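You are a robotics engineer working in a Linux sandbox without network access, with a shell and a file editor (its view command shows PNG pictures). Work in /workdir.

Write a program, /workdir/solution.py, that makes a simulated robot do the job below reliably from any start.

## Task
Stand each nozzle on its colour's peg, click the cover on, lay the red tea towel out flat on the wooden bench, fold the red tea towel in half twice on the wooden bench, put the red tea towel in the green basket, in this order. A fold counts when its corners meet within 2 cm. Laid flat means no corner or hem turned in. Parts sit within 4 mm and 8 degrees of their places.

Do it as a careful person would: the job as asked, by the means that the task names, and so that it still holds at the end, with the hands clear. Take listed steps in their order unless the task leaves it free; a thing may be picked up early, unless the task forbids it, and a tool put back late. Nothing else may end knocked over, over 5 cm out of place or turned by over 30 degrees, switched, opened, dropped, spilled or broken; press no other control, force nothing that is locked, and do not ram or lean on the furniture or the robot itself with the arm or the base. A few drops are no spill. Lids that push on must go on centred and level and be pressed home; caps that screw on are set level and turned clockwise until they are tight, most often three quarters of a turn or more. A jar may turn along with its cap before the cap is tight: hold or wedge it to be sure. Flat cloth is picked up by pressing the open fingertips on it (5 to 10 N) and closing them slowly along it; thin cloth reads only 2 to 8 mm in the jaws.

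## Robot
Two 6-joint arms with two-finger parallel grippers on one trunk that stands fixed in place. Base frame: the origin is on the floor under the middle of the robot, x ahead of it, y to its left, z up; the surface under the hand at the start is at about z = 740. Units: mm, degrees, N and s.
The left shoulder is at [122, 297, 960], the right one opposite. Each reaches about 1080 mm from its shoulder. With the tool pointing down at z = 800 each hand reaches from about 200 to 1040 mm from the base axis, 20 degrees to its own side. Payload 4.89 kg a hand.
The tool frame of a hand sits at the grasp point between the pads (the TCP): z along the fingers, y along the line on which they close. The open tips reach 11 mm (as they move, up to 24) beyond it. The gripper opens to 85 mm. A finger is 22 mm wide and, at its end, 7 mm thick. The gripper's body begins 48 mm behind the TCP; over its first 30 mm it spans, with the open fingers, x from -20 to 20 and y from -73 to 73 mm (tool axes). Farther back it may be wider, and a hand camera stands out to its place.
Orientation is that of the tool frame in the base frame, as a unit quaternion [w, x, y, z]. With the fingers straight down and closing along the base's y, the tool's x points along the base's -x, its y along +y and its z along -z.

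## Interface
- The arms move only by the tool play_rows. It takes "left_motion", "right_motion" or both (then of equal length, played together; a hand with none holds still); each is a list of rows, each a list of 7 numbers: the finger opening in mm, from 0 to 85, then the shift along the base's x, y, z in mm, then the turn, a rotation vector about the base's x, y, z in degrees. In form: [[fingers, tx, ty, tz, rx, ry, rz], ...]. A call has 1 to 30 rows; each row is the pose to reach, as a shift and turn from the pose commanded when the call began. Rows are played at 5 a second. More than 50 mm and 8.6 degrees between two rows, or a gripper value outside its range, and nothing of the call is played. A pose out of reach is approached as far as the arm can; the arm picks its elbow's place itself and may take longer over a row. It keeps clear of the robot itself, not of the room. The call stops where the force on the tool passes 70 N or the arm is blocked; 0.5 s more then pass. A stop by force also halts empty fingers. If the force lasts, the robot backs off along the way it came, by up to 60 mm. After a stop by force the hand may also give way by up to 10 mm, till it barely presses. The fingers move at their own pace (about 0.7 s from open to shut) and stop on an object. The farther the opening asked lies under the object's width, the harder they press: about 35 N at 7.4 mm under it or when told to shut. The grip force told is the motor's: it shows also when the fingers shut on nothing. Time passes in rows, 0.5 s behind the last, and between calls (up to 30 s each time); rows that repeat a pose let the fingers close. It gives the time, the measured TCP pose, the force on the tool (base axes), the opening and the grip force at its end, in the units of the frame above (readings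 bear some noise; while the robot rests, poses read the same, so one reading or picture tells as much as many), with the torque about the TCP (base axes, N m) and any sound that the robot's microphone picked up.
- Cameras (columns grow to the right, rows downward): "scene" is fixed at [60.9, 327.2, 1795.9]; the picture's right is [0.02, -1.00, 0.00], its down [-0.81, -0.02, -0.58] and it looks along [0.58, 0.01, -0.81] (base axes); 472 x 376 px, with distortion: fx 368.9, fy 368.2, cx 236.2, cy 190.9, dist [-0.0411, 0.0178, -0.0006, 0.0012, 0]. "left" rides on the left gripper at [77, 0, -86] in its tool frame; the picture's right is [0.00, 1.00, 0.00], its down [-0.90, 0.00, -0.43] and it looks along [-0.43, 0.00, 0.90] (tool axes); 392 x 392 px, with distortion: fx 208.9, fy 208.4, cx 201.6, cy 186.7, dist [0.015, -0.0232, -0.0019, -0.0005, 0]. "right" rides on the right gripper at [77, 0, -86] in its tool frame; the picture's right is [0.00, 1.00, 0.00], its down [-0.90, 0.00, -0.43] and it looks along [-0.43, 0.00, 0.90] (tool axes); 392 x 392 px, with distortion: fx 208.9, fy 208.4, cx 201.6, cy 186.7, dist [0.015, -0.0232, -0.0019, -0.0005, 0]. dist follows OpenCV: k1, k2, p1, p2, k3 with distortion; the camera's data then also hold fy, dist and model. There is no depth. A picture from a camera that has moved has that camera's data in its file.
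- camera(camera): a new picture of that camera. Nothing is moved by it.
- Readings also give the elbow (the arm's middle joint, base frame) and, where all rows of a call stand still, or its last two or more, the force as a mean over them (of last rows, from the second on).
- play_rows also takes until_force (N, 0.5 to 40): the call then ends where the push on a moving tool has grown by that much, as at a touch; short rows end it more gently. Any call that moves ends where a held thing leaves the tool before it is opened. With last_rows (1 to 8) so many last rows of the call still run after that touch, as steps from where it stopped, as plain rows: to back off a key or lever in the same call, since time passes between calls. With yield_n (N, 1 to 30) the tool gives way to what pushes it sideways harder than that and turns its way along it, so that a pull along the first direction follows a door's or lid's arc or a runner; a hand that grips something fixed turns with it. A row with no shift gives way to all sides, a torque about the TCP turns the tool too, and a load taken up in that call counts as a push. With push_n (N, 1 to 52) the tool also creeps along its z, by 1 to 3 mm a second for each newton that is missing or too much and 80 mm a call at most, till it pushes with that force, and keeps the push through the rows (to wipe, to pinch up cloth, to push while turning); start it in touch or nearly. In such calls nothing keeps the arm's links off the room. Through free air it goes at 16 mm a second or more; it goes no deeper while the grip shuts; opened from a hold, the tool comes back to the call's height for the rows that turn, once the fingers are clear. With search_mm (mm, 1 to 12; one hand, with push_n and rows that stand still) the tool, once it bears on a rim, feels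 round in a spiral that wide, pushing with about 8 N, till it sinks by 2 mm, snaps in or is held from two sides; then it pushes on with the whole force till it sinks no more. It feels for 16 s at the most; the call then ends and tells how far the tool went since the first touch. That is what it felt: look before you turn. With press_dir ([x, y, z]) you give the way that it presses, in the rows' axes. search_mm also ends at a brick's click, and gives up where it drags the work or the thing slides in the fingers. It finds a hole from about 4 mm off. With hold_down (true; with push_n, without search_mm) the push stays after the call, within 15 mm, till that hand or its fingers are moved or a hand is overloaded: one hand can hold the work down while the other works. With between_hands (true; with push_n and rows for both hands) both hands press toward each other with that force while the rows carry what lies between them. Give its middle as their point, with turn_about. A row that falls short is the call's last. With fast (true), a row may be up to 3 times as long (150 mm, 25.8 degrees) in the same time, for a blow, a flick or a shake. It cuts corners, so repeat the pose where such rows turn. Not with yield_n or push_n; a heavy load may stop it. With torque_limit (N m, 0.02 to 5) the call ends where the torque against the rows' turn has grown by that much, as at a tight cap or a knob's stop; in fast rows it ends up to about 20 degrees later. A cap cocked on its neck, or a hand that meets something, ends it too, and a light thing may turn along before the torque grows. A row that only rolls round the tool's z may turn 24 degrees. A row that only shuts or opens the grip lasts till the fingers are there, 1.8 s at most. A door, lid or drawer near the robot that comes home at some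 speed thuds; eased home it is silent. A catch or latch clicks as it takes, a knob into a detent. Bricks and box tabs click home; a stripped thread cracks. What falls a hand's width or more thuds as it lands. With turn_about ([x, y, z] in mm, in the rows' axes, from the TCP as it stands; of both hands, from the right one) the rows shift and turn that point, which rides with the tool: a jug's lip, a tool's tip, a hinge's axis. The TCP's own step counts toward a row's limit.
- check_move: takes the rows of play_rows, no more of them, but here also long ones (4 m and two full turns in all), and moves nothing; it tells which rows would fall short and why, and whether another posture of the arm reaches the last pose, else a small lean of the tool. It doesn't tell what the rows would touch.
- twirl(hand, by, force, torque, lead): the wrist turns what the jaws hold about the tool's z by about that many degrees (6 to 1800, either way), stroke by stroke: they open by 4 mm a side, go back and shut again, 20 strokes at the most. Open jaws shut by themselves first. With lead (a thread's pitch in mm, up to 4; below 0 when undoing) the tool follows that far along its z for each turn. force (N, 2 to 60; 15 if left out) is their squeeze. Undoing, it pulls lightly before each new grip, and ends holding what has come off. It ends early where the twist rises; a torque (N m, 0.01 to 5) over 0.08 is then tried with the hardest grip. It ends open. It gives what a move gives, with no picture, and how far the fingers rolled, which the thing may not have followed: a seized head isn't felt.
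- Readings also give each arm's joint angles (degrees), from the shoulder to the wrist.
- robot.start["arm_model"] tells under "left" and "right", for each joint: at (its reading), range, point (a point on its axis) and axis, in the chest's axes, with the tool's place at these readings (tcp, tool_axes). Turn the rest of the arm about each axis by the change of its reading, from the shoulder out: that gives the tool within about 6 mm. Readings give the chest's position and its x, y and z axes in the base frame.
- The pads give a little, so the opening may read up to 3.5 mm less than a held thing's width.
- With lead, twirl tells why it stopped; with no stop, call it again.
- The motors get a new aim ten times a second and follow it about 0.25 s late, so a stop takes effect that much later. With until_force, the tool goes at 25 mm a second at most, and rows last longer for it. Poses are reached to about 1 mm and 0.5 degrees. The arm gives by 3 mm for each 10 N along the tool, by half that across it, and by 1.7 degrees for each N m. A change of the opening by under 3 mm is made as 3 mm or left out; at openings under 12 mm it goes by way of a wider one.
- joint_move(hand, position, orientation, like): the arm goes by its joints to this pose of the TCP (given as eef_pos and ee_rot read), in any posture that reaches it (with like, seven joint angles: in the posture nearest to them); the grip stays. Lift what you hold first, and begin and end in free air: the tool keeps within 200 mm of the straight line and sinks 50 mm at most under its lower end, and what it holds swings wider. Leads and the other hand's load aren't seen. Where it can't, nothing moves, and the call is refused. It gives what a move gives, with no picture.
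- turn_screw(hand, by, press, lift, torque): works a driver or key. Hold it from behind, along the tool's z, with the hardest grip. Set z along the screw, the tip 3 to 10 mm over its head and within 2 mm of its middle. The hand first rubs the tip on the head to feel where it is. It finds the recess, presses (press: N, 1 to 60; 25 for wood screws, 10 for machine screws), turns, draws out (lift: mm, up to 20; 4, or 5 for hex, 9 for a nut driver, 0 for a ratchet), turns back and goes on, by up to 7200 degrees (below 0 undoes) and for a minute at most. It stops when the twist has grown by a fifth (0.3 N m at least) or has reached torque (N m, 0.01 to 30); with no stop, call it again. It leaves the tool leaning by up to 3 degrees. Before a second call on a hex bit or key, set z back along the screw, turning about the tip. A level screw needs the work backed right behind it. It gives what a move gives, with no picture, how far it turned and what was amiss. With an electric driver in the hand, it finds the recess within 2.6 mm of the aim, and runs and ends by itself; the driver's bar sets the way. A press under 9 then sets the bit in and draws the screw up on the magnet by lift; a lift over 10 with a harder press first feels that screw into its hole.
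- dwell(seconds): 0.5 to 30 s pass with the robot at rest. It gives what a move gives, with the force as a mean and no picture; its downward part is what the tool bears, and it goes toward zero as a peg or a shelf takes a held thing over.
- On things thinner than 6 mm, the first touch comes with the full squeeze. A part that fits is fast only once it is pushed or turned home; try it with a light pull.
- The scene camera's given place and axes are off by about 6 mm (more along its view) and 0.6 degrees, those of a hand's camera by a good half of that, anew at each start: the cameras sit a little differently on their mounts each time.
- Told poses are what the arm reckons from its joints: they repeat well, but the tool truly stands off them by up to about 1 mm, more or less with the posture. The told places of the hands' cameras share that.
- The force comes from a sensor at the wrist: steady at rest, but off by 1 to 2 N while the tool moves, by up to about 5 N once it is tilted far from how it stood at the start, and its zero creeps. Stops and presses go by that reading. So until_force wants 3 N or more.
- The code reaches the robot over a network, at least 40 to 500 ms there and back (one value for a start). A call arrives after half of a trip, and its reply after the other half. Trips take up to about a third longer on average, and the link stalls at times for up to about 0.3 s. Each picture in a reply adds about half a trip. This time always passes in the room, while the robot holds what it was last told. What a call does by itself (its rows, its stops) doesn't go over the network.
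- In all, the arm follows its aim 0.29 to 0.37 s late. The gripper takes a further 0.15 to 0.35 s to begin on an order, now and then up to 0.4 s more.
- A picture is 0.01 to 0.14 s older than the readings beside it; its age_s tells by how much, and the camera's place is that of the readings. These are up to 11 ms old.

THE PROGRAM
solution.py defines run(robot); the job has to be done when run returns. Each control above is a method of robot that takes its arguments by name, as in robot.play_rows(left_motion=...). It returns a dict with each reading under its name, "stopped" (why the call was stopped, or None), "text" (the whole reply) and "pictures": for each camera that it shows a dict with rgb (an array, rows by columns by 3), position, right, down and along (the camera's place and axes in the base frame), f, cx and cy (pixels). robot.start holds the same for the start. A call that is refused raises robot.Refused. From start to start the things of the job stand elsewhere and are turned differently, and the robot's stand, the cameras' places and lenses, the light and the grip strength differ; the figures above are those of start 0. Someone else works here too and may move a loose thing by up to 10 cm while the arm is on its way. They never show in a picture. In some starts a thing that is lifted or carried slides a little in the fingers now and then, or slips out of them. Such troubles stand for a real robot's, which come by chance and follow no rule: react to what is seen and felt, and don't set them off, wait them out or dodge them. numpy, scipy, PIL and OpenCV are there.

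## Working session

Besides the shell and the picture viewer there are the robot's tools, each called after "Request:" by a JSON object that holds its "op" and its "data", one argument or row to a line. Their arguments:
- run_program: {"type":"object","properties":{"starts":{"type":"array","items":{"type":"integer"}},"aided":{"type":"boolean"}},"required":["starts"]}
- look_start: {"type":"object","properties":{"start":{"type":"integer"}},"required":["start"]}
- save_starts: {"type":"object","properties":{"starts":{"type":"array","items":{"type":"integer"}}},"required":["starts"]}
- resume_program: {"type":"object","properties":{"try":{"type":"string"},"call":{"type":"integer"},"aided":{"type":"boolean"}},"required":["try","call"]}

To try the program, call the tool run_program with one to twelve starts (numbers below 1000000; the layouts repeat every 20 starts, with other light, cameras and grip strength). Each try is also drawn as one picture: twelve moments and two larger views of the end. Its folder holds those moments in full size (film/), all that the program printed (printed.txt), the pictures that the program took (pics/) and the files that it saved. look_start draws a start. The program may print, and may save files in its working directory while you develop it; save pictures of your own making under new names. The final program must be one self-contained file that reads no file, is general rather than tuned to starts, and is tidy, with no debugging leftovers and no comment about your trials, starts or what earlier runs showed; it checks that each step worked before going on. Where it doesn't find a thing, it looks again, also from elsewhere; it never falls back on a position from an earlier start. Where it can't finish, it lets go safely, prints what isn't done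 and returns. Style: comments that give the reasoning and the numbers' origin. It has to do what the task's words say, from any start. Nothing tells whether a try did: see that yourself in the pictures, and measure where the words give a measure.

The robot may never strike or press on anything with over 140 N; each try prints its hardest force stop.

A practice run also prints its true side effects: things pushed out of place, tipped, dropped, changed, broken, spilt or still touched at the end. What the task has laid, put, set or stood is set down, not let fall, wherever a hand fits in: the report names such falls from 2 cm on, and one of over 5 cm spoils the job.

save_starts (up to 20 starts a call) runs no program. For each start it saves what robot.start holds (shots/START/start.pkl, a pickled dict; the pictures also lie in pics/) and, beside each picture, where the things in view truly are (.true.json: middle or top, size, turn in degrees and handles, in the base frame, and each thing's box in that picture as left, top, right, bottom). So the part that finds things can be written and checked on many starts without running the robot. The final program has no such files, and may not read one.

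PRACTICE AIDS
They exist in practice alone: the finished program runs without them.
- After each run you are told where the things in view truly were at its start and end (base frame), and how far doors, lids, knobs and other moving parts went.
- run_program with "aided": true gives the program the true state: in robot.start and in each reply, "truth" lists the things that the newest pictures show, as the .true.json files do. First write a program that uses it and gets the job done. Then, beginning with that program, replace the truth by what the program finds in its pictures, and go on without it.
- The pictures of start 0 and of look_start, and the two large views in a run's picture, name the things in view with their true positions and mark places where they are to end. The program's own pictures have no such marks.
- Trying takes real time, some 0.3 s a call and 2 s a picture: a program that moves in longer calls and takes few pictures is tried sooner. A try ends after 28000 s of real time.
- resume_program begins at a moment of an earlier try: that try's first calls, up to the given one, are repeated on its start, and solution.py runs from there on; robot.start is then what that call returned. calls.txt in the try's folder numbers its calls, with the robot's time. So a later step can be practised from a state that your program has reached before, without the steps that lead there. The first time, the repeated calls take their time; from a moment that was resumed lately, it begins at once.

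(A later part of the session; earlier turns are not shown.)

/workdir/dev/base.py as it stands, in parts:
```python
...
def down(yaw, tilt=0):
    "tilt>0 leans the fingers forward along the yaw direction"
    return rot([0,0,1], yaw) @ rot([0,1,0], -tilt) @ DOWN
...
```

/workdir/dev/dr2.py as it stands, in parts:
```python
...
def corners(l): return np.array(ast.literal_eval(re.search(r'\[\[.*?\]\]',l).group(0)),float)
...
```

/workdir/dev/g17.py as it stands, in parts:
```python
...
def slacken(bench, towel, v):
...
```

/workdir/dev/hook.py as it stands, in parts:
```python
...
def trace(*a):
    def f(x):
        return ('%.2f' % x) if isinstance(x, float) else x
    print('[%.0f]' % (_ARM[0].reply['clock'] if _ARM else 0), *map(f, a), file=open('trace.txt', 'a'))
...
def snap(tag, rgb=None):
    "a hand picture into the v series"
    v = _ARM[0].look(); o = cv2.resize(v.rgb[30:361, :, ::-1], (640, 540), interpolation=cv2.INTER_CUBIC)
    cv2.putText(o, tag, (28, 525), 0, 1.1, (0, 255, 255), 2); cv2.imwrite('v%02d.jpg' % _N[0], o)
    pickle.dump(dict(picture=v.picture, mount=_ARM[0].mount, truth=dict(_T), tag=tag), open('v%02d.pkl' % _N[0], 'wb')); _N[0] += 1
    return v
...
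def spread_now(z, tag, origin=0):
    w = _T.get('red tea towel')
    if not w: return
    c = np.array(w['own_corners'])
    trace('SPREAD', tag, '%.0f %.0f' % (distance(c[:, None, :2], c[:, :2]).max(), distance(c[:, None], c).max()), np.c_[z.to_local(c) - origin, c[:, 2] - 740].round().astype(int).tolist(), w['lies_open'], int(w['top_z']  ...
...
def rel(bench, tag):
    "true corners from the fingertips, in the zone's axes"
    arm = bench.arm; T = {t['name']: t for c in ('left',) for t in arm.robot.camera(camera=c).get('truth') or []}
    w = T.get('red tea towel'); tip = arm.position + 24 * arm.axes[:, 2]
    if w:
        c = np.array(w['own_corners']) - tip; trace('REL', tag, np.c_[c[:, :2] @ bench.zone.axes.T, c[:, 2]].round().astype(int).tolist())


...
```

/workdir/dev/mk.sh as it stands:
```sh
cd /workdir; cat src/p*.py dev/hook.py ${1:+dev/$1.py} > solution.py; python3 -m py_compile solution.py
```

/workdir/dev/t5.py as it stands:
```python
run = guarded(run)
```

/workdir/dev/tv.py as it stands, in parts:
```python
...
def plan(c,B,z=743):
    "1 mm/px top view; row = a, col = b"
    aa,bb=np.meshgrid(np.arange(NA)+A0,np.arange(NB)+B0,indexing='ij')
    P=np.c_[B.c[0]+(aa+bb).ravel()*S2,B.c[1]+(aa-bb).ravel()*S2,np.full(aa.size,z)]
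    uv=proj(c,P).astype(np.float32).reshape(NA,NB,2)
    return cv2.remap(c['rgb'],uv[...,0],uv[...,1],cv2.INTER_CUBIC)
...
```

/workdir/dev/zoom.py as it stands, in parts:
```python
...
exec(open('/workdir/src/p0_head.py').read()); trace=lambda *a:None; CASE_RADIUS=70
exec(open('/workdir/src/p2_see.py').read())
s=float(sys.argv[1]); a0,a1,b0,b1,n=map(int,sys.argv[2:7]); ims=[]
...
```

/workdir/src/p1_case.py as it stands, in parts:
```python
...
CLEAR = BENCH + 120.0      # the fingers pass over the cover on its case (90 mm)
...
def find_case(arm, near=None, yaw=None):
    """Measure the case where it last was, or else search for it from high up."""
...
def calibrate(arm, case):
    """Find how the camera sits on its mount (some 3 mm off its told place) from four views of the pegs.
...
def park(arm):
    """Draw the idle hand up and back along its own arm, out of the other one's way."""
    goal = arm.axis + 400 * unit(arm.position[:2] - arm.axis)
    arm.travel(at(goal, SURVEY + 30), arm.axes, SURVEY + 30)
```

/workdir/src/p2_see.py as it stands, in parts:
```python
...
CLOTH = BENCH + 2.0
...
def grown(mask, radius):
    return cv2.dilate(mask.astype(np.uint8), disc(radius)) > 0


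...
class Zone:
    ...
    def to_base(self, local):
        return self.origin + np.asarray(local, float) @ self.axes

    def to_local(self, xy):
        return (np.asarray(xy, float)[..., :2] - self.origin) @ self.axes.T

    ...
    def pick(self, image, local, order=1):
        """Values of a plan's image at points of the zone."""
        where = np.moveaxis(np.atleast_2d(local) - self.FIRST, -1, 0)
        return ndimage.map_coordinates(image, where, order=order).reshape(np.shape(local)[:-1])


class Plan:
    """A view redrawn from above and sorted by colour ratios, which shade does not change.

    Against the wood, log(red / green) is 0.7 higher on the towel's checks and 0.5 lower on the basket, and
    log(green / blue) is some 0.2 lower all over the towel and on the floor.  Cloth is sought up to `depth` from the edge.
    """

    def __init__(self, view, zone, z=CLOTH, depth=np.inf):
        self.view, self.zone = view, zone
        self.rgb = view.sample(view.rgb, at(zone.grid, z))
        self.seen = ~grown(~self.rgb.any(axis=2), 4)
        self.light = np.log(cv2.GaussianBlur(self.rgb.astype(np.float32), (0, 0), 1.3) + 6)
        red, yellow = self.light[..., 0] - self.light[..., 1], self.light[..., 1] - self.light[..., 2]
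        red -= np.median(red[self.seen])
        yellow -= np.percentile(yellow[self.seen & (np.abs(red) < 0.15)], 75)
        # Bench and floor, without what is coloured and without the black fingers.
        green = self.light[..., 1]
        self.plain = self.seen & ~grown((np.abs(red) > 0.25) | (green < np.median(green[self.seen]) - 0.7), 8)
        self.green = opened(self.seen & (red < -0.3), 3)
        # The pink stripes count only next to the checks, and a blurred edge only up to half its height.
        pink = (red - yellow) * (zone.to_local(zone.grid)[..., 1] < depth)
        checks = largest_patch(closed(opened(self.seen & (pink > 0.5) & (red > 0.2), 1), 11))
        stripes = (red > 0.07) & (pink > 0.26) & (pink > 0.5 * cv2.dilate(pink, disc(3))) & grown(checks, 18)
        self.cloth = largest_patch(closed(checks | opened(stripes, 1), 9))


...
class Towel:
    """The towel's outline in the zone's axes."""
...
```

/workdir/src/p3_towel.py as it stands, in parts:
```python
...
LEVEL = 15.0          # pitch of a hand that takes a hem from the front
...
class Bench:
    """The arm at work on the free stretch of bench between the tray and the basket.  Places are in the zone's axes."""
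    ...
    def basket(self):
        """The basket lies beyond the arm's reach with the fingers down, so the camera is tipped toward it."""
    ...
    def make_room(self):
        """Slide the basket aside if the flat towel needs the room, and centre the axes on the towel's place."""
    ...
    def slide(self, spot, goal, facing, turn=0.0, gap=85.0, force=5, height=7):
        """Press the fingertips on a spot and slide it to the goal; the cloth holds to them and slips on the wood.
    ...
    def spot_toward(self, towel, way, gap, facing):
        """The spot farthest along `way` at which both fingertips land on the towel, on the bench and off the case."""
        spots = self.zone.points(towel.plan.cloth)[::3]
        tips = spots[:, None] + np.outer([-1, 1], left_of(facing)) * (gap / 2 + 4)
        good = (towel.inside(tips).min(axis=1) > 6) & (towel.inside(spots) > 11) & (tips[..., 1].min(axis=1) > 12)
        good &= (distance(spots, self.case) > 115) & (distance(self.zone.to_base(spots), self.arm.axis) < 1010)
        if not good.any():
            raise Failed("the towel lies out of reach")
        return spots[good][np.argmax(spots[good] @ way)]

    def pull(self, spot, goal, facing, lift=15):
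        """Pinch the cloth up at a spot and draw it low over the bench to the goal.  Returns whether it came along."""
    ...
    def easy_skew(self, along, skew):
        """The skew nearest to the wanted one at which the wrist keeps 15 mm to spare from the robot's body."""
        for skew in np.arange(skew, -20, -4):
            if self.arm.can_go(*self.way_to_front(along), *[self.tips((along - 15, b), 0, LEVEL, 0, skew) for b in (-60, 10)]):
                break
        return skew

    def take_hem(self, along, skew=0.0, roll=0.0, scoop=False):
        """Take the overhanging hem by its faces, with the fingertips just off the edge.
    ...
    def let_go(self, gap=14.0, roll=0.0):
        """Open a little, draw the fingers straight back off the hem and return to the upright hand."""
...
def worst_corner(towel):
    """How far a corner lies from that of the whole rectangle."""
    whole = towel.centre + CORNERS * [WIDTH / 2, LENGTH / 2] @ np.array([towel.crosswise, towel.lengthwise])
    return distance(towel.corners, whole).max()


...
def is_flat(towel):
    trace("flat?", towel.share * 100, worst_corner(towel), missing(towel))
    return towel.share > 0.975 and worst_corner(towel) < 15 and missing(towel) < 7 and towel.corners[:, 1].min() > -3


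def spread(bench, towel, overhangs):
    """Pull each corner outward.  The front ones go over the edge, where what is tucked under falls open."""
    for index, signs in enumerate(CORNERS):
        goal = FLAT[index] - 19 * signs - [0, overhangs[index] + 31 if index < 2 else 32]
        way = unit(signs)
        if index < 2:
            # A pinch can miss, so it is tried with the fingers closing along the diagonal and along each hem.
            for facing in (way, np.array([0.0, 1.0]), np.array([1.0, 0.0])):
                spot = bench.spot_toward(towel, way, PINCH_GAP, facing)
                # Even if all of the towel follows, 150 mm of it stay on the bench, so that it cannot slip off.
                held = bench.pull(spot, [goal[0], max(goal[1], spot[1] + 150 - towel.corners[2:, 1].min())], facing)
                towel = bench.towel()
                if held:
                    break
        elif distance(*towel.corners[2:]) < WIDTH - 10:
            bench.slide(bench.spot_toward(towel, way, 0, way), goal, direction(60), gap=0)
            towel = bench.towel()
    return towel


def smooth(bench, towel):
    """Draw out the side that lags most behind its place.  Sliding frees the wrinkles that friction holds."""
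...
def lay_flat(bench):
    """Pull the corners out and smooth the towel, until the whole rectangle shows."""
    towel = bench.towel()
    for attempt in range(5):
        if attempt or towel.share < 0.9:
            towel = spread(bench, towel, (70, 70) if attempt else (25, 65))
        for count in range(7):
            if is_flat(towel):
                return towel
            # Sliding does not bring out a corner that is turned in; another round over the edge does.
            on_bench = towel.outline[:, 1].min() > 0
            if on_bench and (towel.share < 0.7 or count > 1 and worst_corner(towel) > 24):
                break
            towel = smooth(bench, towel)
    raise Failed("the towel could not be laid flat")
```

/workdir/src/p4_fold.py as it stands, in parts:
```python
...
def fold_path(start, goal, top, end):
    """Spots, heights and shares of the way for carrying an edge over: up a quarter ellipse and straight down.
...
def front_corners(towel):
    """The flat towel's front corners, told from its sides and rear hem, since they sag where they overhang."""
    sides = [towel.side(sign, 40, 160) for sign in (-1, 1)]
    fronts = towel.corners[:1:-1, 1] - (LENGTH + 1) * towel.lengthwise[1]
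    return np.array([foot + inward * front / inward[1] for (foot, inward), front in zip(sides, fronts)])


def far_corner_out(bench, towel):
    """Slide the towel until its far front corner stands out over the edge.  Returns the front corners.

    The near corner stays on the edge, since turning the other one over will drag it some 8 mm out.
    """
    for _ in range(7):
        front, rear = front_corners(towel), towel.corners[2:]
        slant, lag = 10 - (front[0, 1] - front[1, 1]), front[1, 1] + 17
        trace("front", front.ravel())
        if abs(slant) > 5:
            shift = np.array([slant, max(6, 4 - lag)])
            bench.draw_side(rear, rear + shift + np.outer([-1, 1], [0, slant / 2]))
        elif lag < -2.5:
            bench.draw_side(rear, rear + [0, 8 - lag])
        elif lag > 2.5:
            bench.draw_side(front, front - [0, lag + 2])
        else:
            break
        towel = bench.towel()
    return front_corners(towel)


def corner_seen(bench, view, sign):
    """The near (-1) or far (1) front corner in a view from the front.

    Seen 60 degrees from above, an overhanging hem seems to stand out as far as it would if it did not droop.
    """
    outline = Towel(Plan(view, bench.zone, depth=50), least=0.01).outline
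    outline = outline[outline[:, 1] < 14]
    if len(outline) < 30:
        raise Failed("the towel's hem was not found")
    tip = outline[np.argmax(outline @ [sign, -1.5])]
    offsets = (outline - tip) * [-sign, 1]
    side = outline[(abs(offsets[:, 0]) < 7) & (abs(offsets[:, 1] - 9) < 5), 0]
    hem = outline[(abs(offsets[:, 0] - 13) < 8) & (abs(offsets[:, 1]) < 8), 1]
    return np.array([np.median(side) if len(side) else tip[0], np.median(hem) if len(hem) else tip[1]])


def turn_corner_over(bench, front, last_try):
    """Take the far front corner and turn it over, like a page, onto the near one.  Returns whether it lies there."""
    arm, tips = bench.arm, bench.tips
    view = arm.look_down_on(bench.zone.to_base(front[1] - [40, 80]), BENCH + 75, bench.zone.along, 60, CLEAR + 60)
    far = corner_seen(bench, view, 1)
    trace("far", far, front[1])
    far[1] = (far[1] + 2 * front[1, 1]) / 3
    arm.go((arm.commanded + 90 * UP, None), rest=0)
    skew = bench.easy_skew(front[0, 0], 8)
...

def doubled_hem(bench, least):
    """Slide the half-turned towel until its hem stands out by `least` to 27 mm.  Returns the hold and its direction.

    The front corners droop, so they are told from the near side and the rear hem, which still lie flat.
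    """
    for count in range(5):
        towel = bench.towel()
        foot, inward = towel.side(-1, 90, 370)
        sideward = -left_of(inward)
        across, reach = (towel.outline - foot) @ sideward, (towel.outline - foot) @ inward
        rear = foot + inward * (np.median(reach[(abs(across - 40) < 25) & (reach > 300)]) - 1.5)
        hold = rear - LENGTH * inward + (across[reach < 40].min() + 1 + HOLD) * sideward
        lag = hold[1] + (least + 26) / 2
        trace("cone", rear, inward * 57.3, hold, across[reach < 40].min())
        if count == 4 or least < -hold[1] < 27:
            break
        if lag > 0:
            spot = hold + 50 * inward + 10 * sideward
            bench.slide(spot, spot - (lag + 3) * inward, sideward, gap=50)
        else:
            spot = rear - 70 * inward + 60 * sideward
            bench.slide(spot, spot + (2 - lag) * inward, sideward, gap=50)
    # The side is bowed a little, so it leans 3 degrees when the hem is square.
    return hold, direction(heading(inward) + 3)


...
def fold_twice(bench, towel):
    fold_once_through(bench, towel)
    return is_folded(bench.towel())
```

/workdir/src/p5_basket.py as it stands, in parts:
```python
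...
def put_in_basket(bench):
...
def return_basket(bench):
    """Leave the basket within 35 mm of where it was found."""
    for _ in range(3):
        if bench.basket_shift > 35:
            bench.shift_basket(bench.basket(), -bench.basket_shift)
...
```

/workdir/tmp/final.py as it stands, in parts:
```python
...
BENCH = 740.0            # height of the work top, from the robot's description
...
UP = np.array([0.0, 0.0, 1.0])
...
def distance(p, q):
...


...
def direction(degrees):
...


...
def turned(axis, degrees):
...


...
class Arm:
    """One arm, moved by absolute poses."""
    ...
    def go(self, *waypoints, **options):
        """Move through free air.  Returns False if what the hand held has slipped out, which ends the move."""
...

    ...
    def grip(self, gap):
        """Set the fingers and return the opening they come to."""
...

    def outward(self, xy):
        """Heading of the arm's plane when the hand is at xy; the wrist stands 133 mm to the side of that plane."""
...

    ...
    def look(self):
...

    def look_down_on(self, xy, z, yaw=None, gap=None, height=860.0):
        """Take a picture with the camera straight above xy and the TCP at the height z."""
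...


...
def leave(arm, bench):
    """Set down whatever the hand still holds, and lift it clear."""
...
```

```bash
cd /workdir && for d in 104_start67 106_start78 106_start84 107_start78; do echo == $d; awk '/front /{exit} /TOWEL|pull/' runs/$d/trace.txt | cut -c1-135 | sed -n '8,20p'; done
```

```text
== 104_start67
[293] TOWEL 5 spread [[95, 412], [-139, 401], [-100, -23], [187, -1]] [1, 1, -17, 1] 0.96 19 seen 0.967 440 295 [[-104, -11], [188, -5]
[305] TOWEL 6 smooth [[99, 438], [-132, 445], [-124, 14], [166, 23]] [1, 1, 10, 1] 0.97 19 seen 0.980 439 294 [[-124, 13], [165, 21], [
[314] TOWEL 7 smooth [[90, 433], [-147, 445], [-145, 13], [146, 25]] [1, 1, 9, 1] 0.97 21 seen 0.982 435 299 [[-146, 12], [145, 23], [1
[325] pull [-125.   36.] [np.float64(-127.0), np.float64(-70.0)] True 2.50
[331] TOWEL 8 spread [[88, 368], [-179, 322], [-141, -30], [122, -1]] [1, 2, -95, -59] 0.79 18 seen 0.785 374 287 [[-151, -7], [129, -1
[343] pull [99. 30.] [np.float64(127.0), np.float64(-70.0)] True 1.70
[349] TOWEL 9 spread [[156, 245], [-137, 242], [-139, -1], [141, 7]] [1, 1, -186, -184] 0.59 7 seen 0.572 293 252 [[152, -4], [154, 243
[362] TOWEL 10 spread [[130, 407], [-146, 305], [-10, -15], [261, -6]] [1, 1, -95, 1] 0.89 7 seen 0.876 434 294 [[-42, -10], [244, -10]
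[377] TOWEL 11 smooth [[141, 465], [-149, 435], [-102, 4], [187, 47]] [1, 1, 7, 1] 0.98 13 seen 0.992 440 296 [[-102, 4], [186, 45], [1
[386] TOWEL 12 smooth [[134, 458], [-152, 444], [-143, 10], [152, 35]] [1, 1, 6, 1] 0.98 8 seen 0.997 438 298 [[-142, 12], [150, 33], [
[398] TOWEL 13 smooth [[136, 450], [-153, 436], [-146, 4], [149, 15]] [1, 1, 7, 1] 1.00 7 seen 1.004 442 296 [[-145, 5], [148, 13], [13
== 106_start78
[314] TOWEL 5 spread [[95, 411], [-138, 398], [-100, -26], [190, -2]] [1, 1, -19, 1] 0.96 19 seen 0.968 440 295 [[-101, -10], [189, -3]
[327] TOWEL 6 smooth [[97, 436], [-132, 443], [-124, 9], [168, 21]] [1, 1, 2, 1] 0.97 18 seen 0.979 441 296 [[-123, 13], [167, 22], [12
[337] TOWEL 7 smooth [[85, 430], [-148, 442], [-146, 8], [147, 24]] [1, 1, 1, 1] 0.96 20 seen 0.981 436 299 [[-144, 12], [146, 24], [11
[354] pull [-123.   35.] [np.float64(-127.0), np.float64(-70.0)] True 2.20
[360] TOWEL 8 spread [[85, 371], [-184, 319], [-110, -32], [115, -6]] [1, 1, -95, -52] 0.81 23 seen 0.794 378 292 [[-146, -6], [121, -1
[372] pull [94. 29.] [np.float64(127.0), np.float64(-70.0)] True 1.90
[379] TOWEL 9 spread [[153, 242], [-142, 221], [-104, -1], [143, 11]] [1, 1, -203, -183] 0.56 15 seen 0.535 294 249 [[-139, 223], [-121
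[392] TOWEL 10 spread [[135, 400], [-140, 295], [4, -18], [238, -13]] [1, 1, -99, -11] 0.83 15 seen 0.809 423 292 [[-32, -9], [237, -2]
[407] TOWEL 11 smooth [[142, 466], [-148, 437], [-109, 4], [183, 43]] [1, 1, 7, 1] 0.98 8 seen 0.993 440 293 [[-108, 6], [181, 43], [14
== 106_start84
[275] TOWEL 5 spread [[95, 413], [-137, 398], [-95, -26], [194, 1]] [1, 1, -17, 1] 0.96 19 seen 0.962 441 294 [[-99, -13], [192, -2], [
[287] TOWEL 6 smooth [[98, 437], [-130, 443], [-122, 10], [170, 24]] [1, 1, 1, 1] 0.96 19 seen 0.969 437 294 [[-121, 14], [168, 24], [1
[296] TOWEL 7 smooth [[87, 432], [-144, 443], [-145, 9], [148, 24]] [1, 1, 1, 1] 0.95 21 seen 0.970 434 297 [[-144, 13], [146, 25], [11
[306] pull [-123.   37.] [np.float64(-127.0), np.float64(-70.0)] True 2.40
[312] TOWEL 8 spread [[90, 367], [-174, 321], [-136, -33], [123, -3]] [1, 1, -96, -59] 0.80 16 seen 0.780 373 285 [[-147, -9], [130, -2
[320] pull [102.  30.] [np.float64(127.0), np.float64(-70.0)] False 0.70
[326] TOWEL 9 spread [[108, 352], [-175, 321], [-128, -34], [133, -4]] [1, 1, -97, -64] 0.79 15 seen 0.777 361 293 [[-143, -7], [135, -
[343] pull [98. 13.] [np.float64(127.0), np.float64(-70.0)] True 2.40
[349] TOWEL 10 spread [[144, 255], [-145, 219], [-96, 0], [180, -7]] [1, 1, -202, -168] 0.59 7 seen 0.564 293 263 [[-142, 221], [-118, 
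[361] TOWEL 11 spread [[136, 405], [-138, 299], [-3, -14], [267, -9]] [1, 1, -96, 1] 0.89 8 seen 0.861 426 291 [[-35, -12], [257, 21], 
[374] TOWEL 12 smooth [[143, 463], [-148, 435], [-103, 4], [187, 46]] [1, 1, 5, 1] 0.98 15 seen 0.985 437 294 [[-103, 5], [184, 46], [1
[383] TOWEL 13 smooth [[134, 458], [-150, 443], [-144, 10], [152, 35]] [1, 1, 5, 1] 0.99 9 seen 0.991 438 297 [[-143, 12], [149, 34], [
[394] TOWEL 14 smooth [[138, 450], [-151, 434], [-145, 3], [152, 15]] [1, 1, 5, 1] 0.99 6 seen 0.997 442 295 [[-144, 3], [148, 15], [13
== 107_start78
[121] TOWEL 5 spread [[99, 404], [-135, 404], [-112, -27], [144, -14]] [1, 1, -9, -7] 0.91 25 seen 0.911 441 284 [[-112, -14], [142, -1
[134] TOWEL 6 smooth [[99, 437], [-129, 448], [-133, 13], [152, 17]] [1, 1, 2, 1] 0.94 24 seen 0.957 441 286 [[-131, 16], [151, 17], [1
[145] TOWEL 7 smooth [[98, 437], [-140, 445], [-147, 9], [147, 20]] [1, 1, 2, 1] 0.96 24 seen 0.974 433 299 [[-146, 13], [146, 21], [11
[157] pull [-124.   37.] [np.float64(-127.0), np.float64(-70.0)] True 2.20
[163] TOWEL 8 spread [[87, 367], [-183, 321], [-148, -16], [125, -7]] [1, 7, -100, -59] 0.80 12 seen 0.789 372 291 [[-156, -6], [129, -
[181] pull [100.  29.] [np.float64(127.0), np.float64(-70.0)] True 1.90
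[187] TOWEL 9 spread [[152, 246], [-138, 238], [-136, -8], [139, 6]] [1, 1, -190, -183] 0.58 7 seen 0.568 295 251 [[-137, 237], [-134, 
[201] TOWEL 10 spread [[132, 402], [-140, 301], [-6, -18], [265, -12]] [1, 1, -101, -3] 0.89 7 seen 0.865 424 294 [[-38, -10], [262, 2]
[217] TOWEL 11 smooth [[139, 468], [-146, 436], [-106, 2], [185, 41]] [1, 1, 7, 1] 0.99 7 seen 0.999 441 295 [[-105, 3], [183, 41], [13
```

```bash
cd /workdir && mkdir -p old/v107 && cp src/*.py old/v107/ && python3 - <<'E'
def sub(p, a, b):
    s=open(p).read(); assert s.count(a)==1,(p,a,s.count(a)); open(p,'w').write(s.replace(a,b))
p='src/p2_see.py'
sub(p,"""    log(green / blue) is some 0.2 lower all over the towel and on the floor.  Cloth is sought up to `depth` from the edge.
    \"\"\"

    def __init__(self, view, zone, z=CLOTH, depth=np.inf):""","""    log(green / blue) is some 0.2 lower all over the towel and on the floor.  Cloth is sought where `within` is true.
    \"\"\"

    def __init__(self, view, zone, z=CLOTH, within=True):""")
sub(p,"(red - yellow) * (zone.to_local(zone.grid)[..., 1] < depth)","(red - yellow) * within")
p='src/p3_towel.py'
sub(p,"""        good &= (distance(spots, self.case) > 115) & (distance(self.zone.to_base(spots), self.arm.axis) < 1010)
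""","""        good &= (distance(spots, self.case) > 115) & (distance(self.zone.to_base(spots), self.arm.axis) < 1010)
        # The basket's rim stands out 25 mm farther than it seems to at the cloth's height.
        good &= ~self.zone.pick(grown(towel.plan.green, 43), tips, order=0).any(axis=1)
""")
sub(p,"on the bench and off the case.","clear of the edge, case and basket.")
sub(p,'''def spread(bench, towel, overhangs):
    """Pull each corner outward.  The front ones go over the edge, where what is tucked under falls open."""
''','''def spread(bench, towel):
    """Pull each corner outward.  The front ones go over the edge, where what is tucked under falls open.

    A heap mostly unfolds when it is pulled.  An open towel follows, and would slip off if half of it hung down.
    """
    overhangs, keep = ((25, 65), 150) if towel.share < 0.4 else ((70, 70), 245)
''')
sub(p,"""                # Even if all of the towel follows, 150 mm of it stay on the bench, so that it cannot slip off.
                held = bench.pull(spot, [goal[0], max(goal[1], spot[1] + 150 - towel.corners[2:, 1].min())], facing)
""","""                held = bench.pull(spot, [goal[0], max(goal[1], spot[1] + keep - towel.corners[2:, 1].mean())], facing)
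""")
sub(p,"""        if attempt or towel.share < 0.9:
            towel = spread(bench, towel, (70, 70) if attempt else (25, 65))
        for count in range(7):
            if is_flat(towel):
                return towel
            # Sliding does not bring out a corner that is turned in; another round over the edge does.
            on_bench = towel.outline[:, 1].min() > 0
            if on_bench and (towel.share < 0.7 or count > 1 and worst_corner(towel) > 24):
                break
            towel = smooth(bench, towel)
""","""        if attempt or towel.share < 0.65:
            towel = spread(bench, towel)
        shares = [0, 0]
        for _ in range(8):
            if is_flat(towel):
                return towel
            # Sliding does not bring out a corner that is turned in; another round over the edge does.
            stuck = worst_corner(towel) > 24 and towel.share < shares[-2] + 0.02
            if towel.outline[:, 1].min() > 0 and (towel.share < 0.65 or stuck):
                break
            shares.append(towel.share)
            towel = smooth(bench, towel)
""")
p='src/p4_fold.py'
sub(p,'''def corner_seen(bench, view, sign):
    """The near (-1) or far (1) front corner in a view from the front.

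    Seen 60 degrees from above, an overhanging hem seems to stand out as far as it would if it did not droop.
    """
    outline = Towel(Plan(view, bench.zone, depth=50), least=0.01).outline
''','''def corner_seen(bench, view, sign, along):
    """The near (-1) or far (1) front corner, within 70 mm of `along`, in a view from the front.

    Seen 60 degrees from above, an overhanging hem seems to stand out as far as it would if it did not droop.
    """
    within = (abs(bench.zone.to_local(bench.zone.grid) - [along, -10]) < [70, 60]).all(axis=2)
    outline = Towel(Plan(view, bench.zone, within=within), least=0.003).outline
''')
s=open(p).read()
a=s.index('def turn_corner_over'); b=s.index('def doubled_hem')
s=s[:a]+'''def slacken(bench, towel):
    """Push the far rear corner forward into a pleat, or the far side would drag the whole towel along when it is turned."""
    spot = towel.corners[2] - 22
    bench.slide(spot, spot - [15, 120], direction(90), gap=0)


def turn_corner_over(bench, towel, last_try):
    """Take the far front corner and turn it over, like a page, onto the near one.  Returns whether it lies there."""
    arm, tips, front = bench.arm, bench.tips, front_corners(towel)
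    slacken(bench, towel)
    view = arm.look_down_on(bench.zone.to_base(front[1] - [40, 80]), BENCH + 75, bench.zone.along, 60, CLEAR + 60)
    far = corner_seen(bench, view, 1, front[1, 0] - 20)
    trace("far", far, front[1])
    far[1] = (far[1] + 2 * front[1, 1]) / 3
    arm.go((arm.commanded + 90 * UP, None), rest=0)
    skew = bench.easy_skew(front[0, 0], 8)
    # The fingers cover the very corner, for what stands out beside them would curl back.
    start = bench.take_hem(far[0] - 9, roll=-180)
    if start is None:
        return False
    rel(bench, 'far')
    # The top hem had better end behind the lower one than ahead of it, for the edge will sweep out only that slack.
    # Skew swings the corner inward round the fingertips.
    mirrored = (start - far) * [-1, 1] + [-3, 3.5 - 0.3 * skew]
    # The turn drags the near corner some 15 mm ahead of it, so the hand stops over it, looks and follows.
    arch = [tips(spot, height, np.interp(share, [0.7, 1], [LEVEL, 45]), skew * share, roll=-180 * (1 - share))
            for spot, height, share in fold_path(start, front[0] + mirrored + [8, 2], 105, 35)]
    held = arm.go(*arch, step=25, rest=2)
    corner = corner_seen(bench, arm.look(), -1, front[0, 0] - 15)
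    trace("hover", corner, corner - front[0] - 8)
    for _ in range(2):
        held &= arm.go(tips(corner + mirrored, 33, 45, skew), step=10, rest=2)
        before, corner = corner, corner_seen(bench, arm.look(), -1, corner[0] - 20)
        trace("chase", corner - before)
        if distance(corner, before) < 7 or corner[0] < front[0, 0] - 45:
            break
    if held and distance(corner, before) > 10 and not last_try:
        # A towel that slides along with the hand cannot be caught up with, so the corner is turned back.
        arm.go(*arch[::-1], tips(start + [0, 20], 14, LEVEL, roll=-180), step=25)
        bench.let_go(16, roll=-180)
        return False
    goal = corner + mirrored
    held &= arm.go(tips(goal, 15, 20, skew), step=10)
    trace("turned", skew, mirrored, corner, held, arm.gap)
    snap('turned'); spread_now(bench.zone, 'held')
    # The fingers leave in line with the taut long side; straight back, they would drag the top layer round with them.
    arm.grip(14)
    arm.go(tips(goal - [15, 16], 16, 20, skew - 4), step=8, rest=0)
    bench.let_go(14)
    return held


'''+s[b:]
s=s.replace("""stands out over the edge.  Returns the front corners.

    The near corner stays""","""stands out over the edge.  Returns it as it then lies.

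    The near corner stays""").replace("""        towel = bench.towel()
    return front_corners(towel)""","""        towel = bench.towel()
    return towel""")
open(p,'w').write(s)
E
sh dev/mk.sh t5; sed -i 's/^run = guarded(run)$/run = guarded(run)/' dev/t5.py; cat > dev/t7.py <<'E'
@guarded
def run(robot):
    arm = Arm(robot, "left")
    park(Arm(robot, "right"))
    case = find_case(arm); calibrate(arm, case); case = find_case(arm, case.centre)
    bench = Bench(arm, case)
    bench.make_room()
    fold_twice(bench, lay_flat(bench))
    put_in_basket(bench)
    leave(arm, bench); return_basket(bench)
E
sh dev/mk.sh t7
```

```text
(no output)
```

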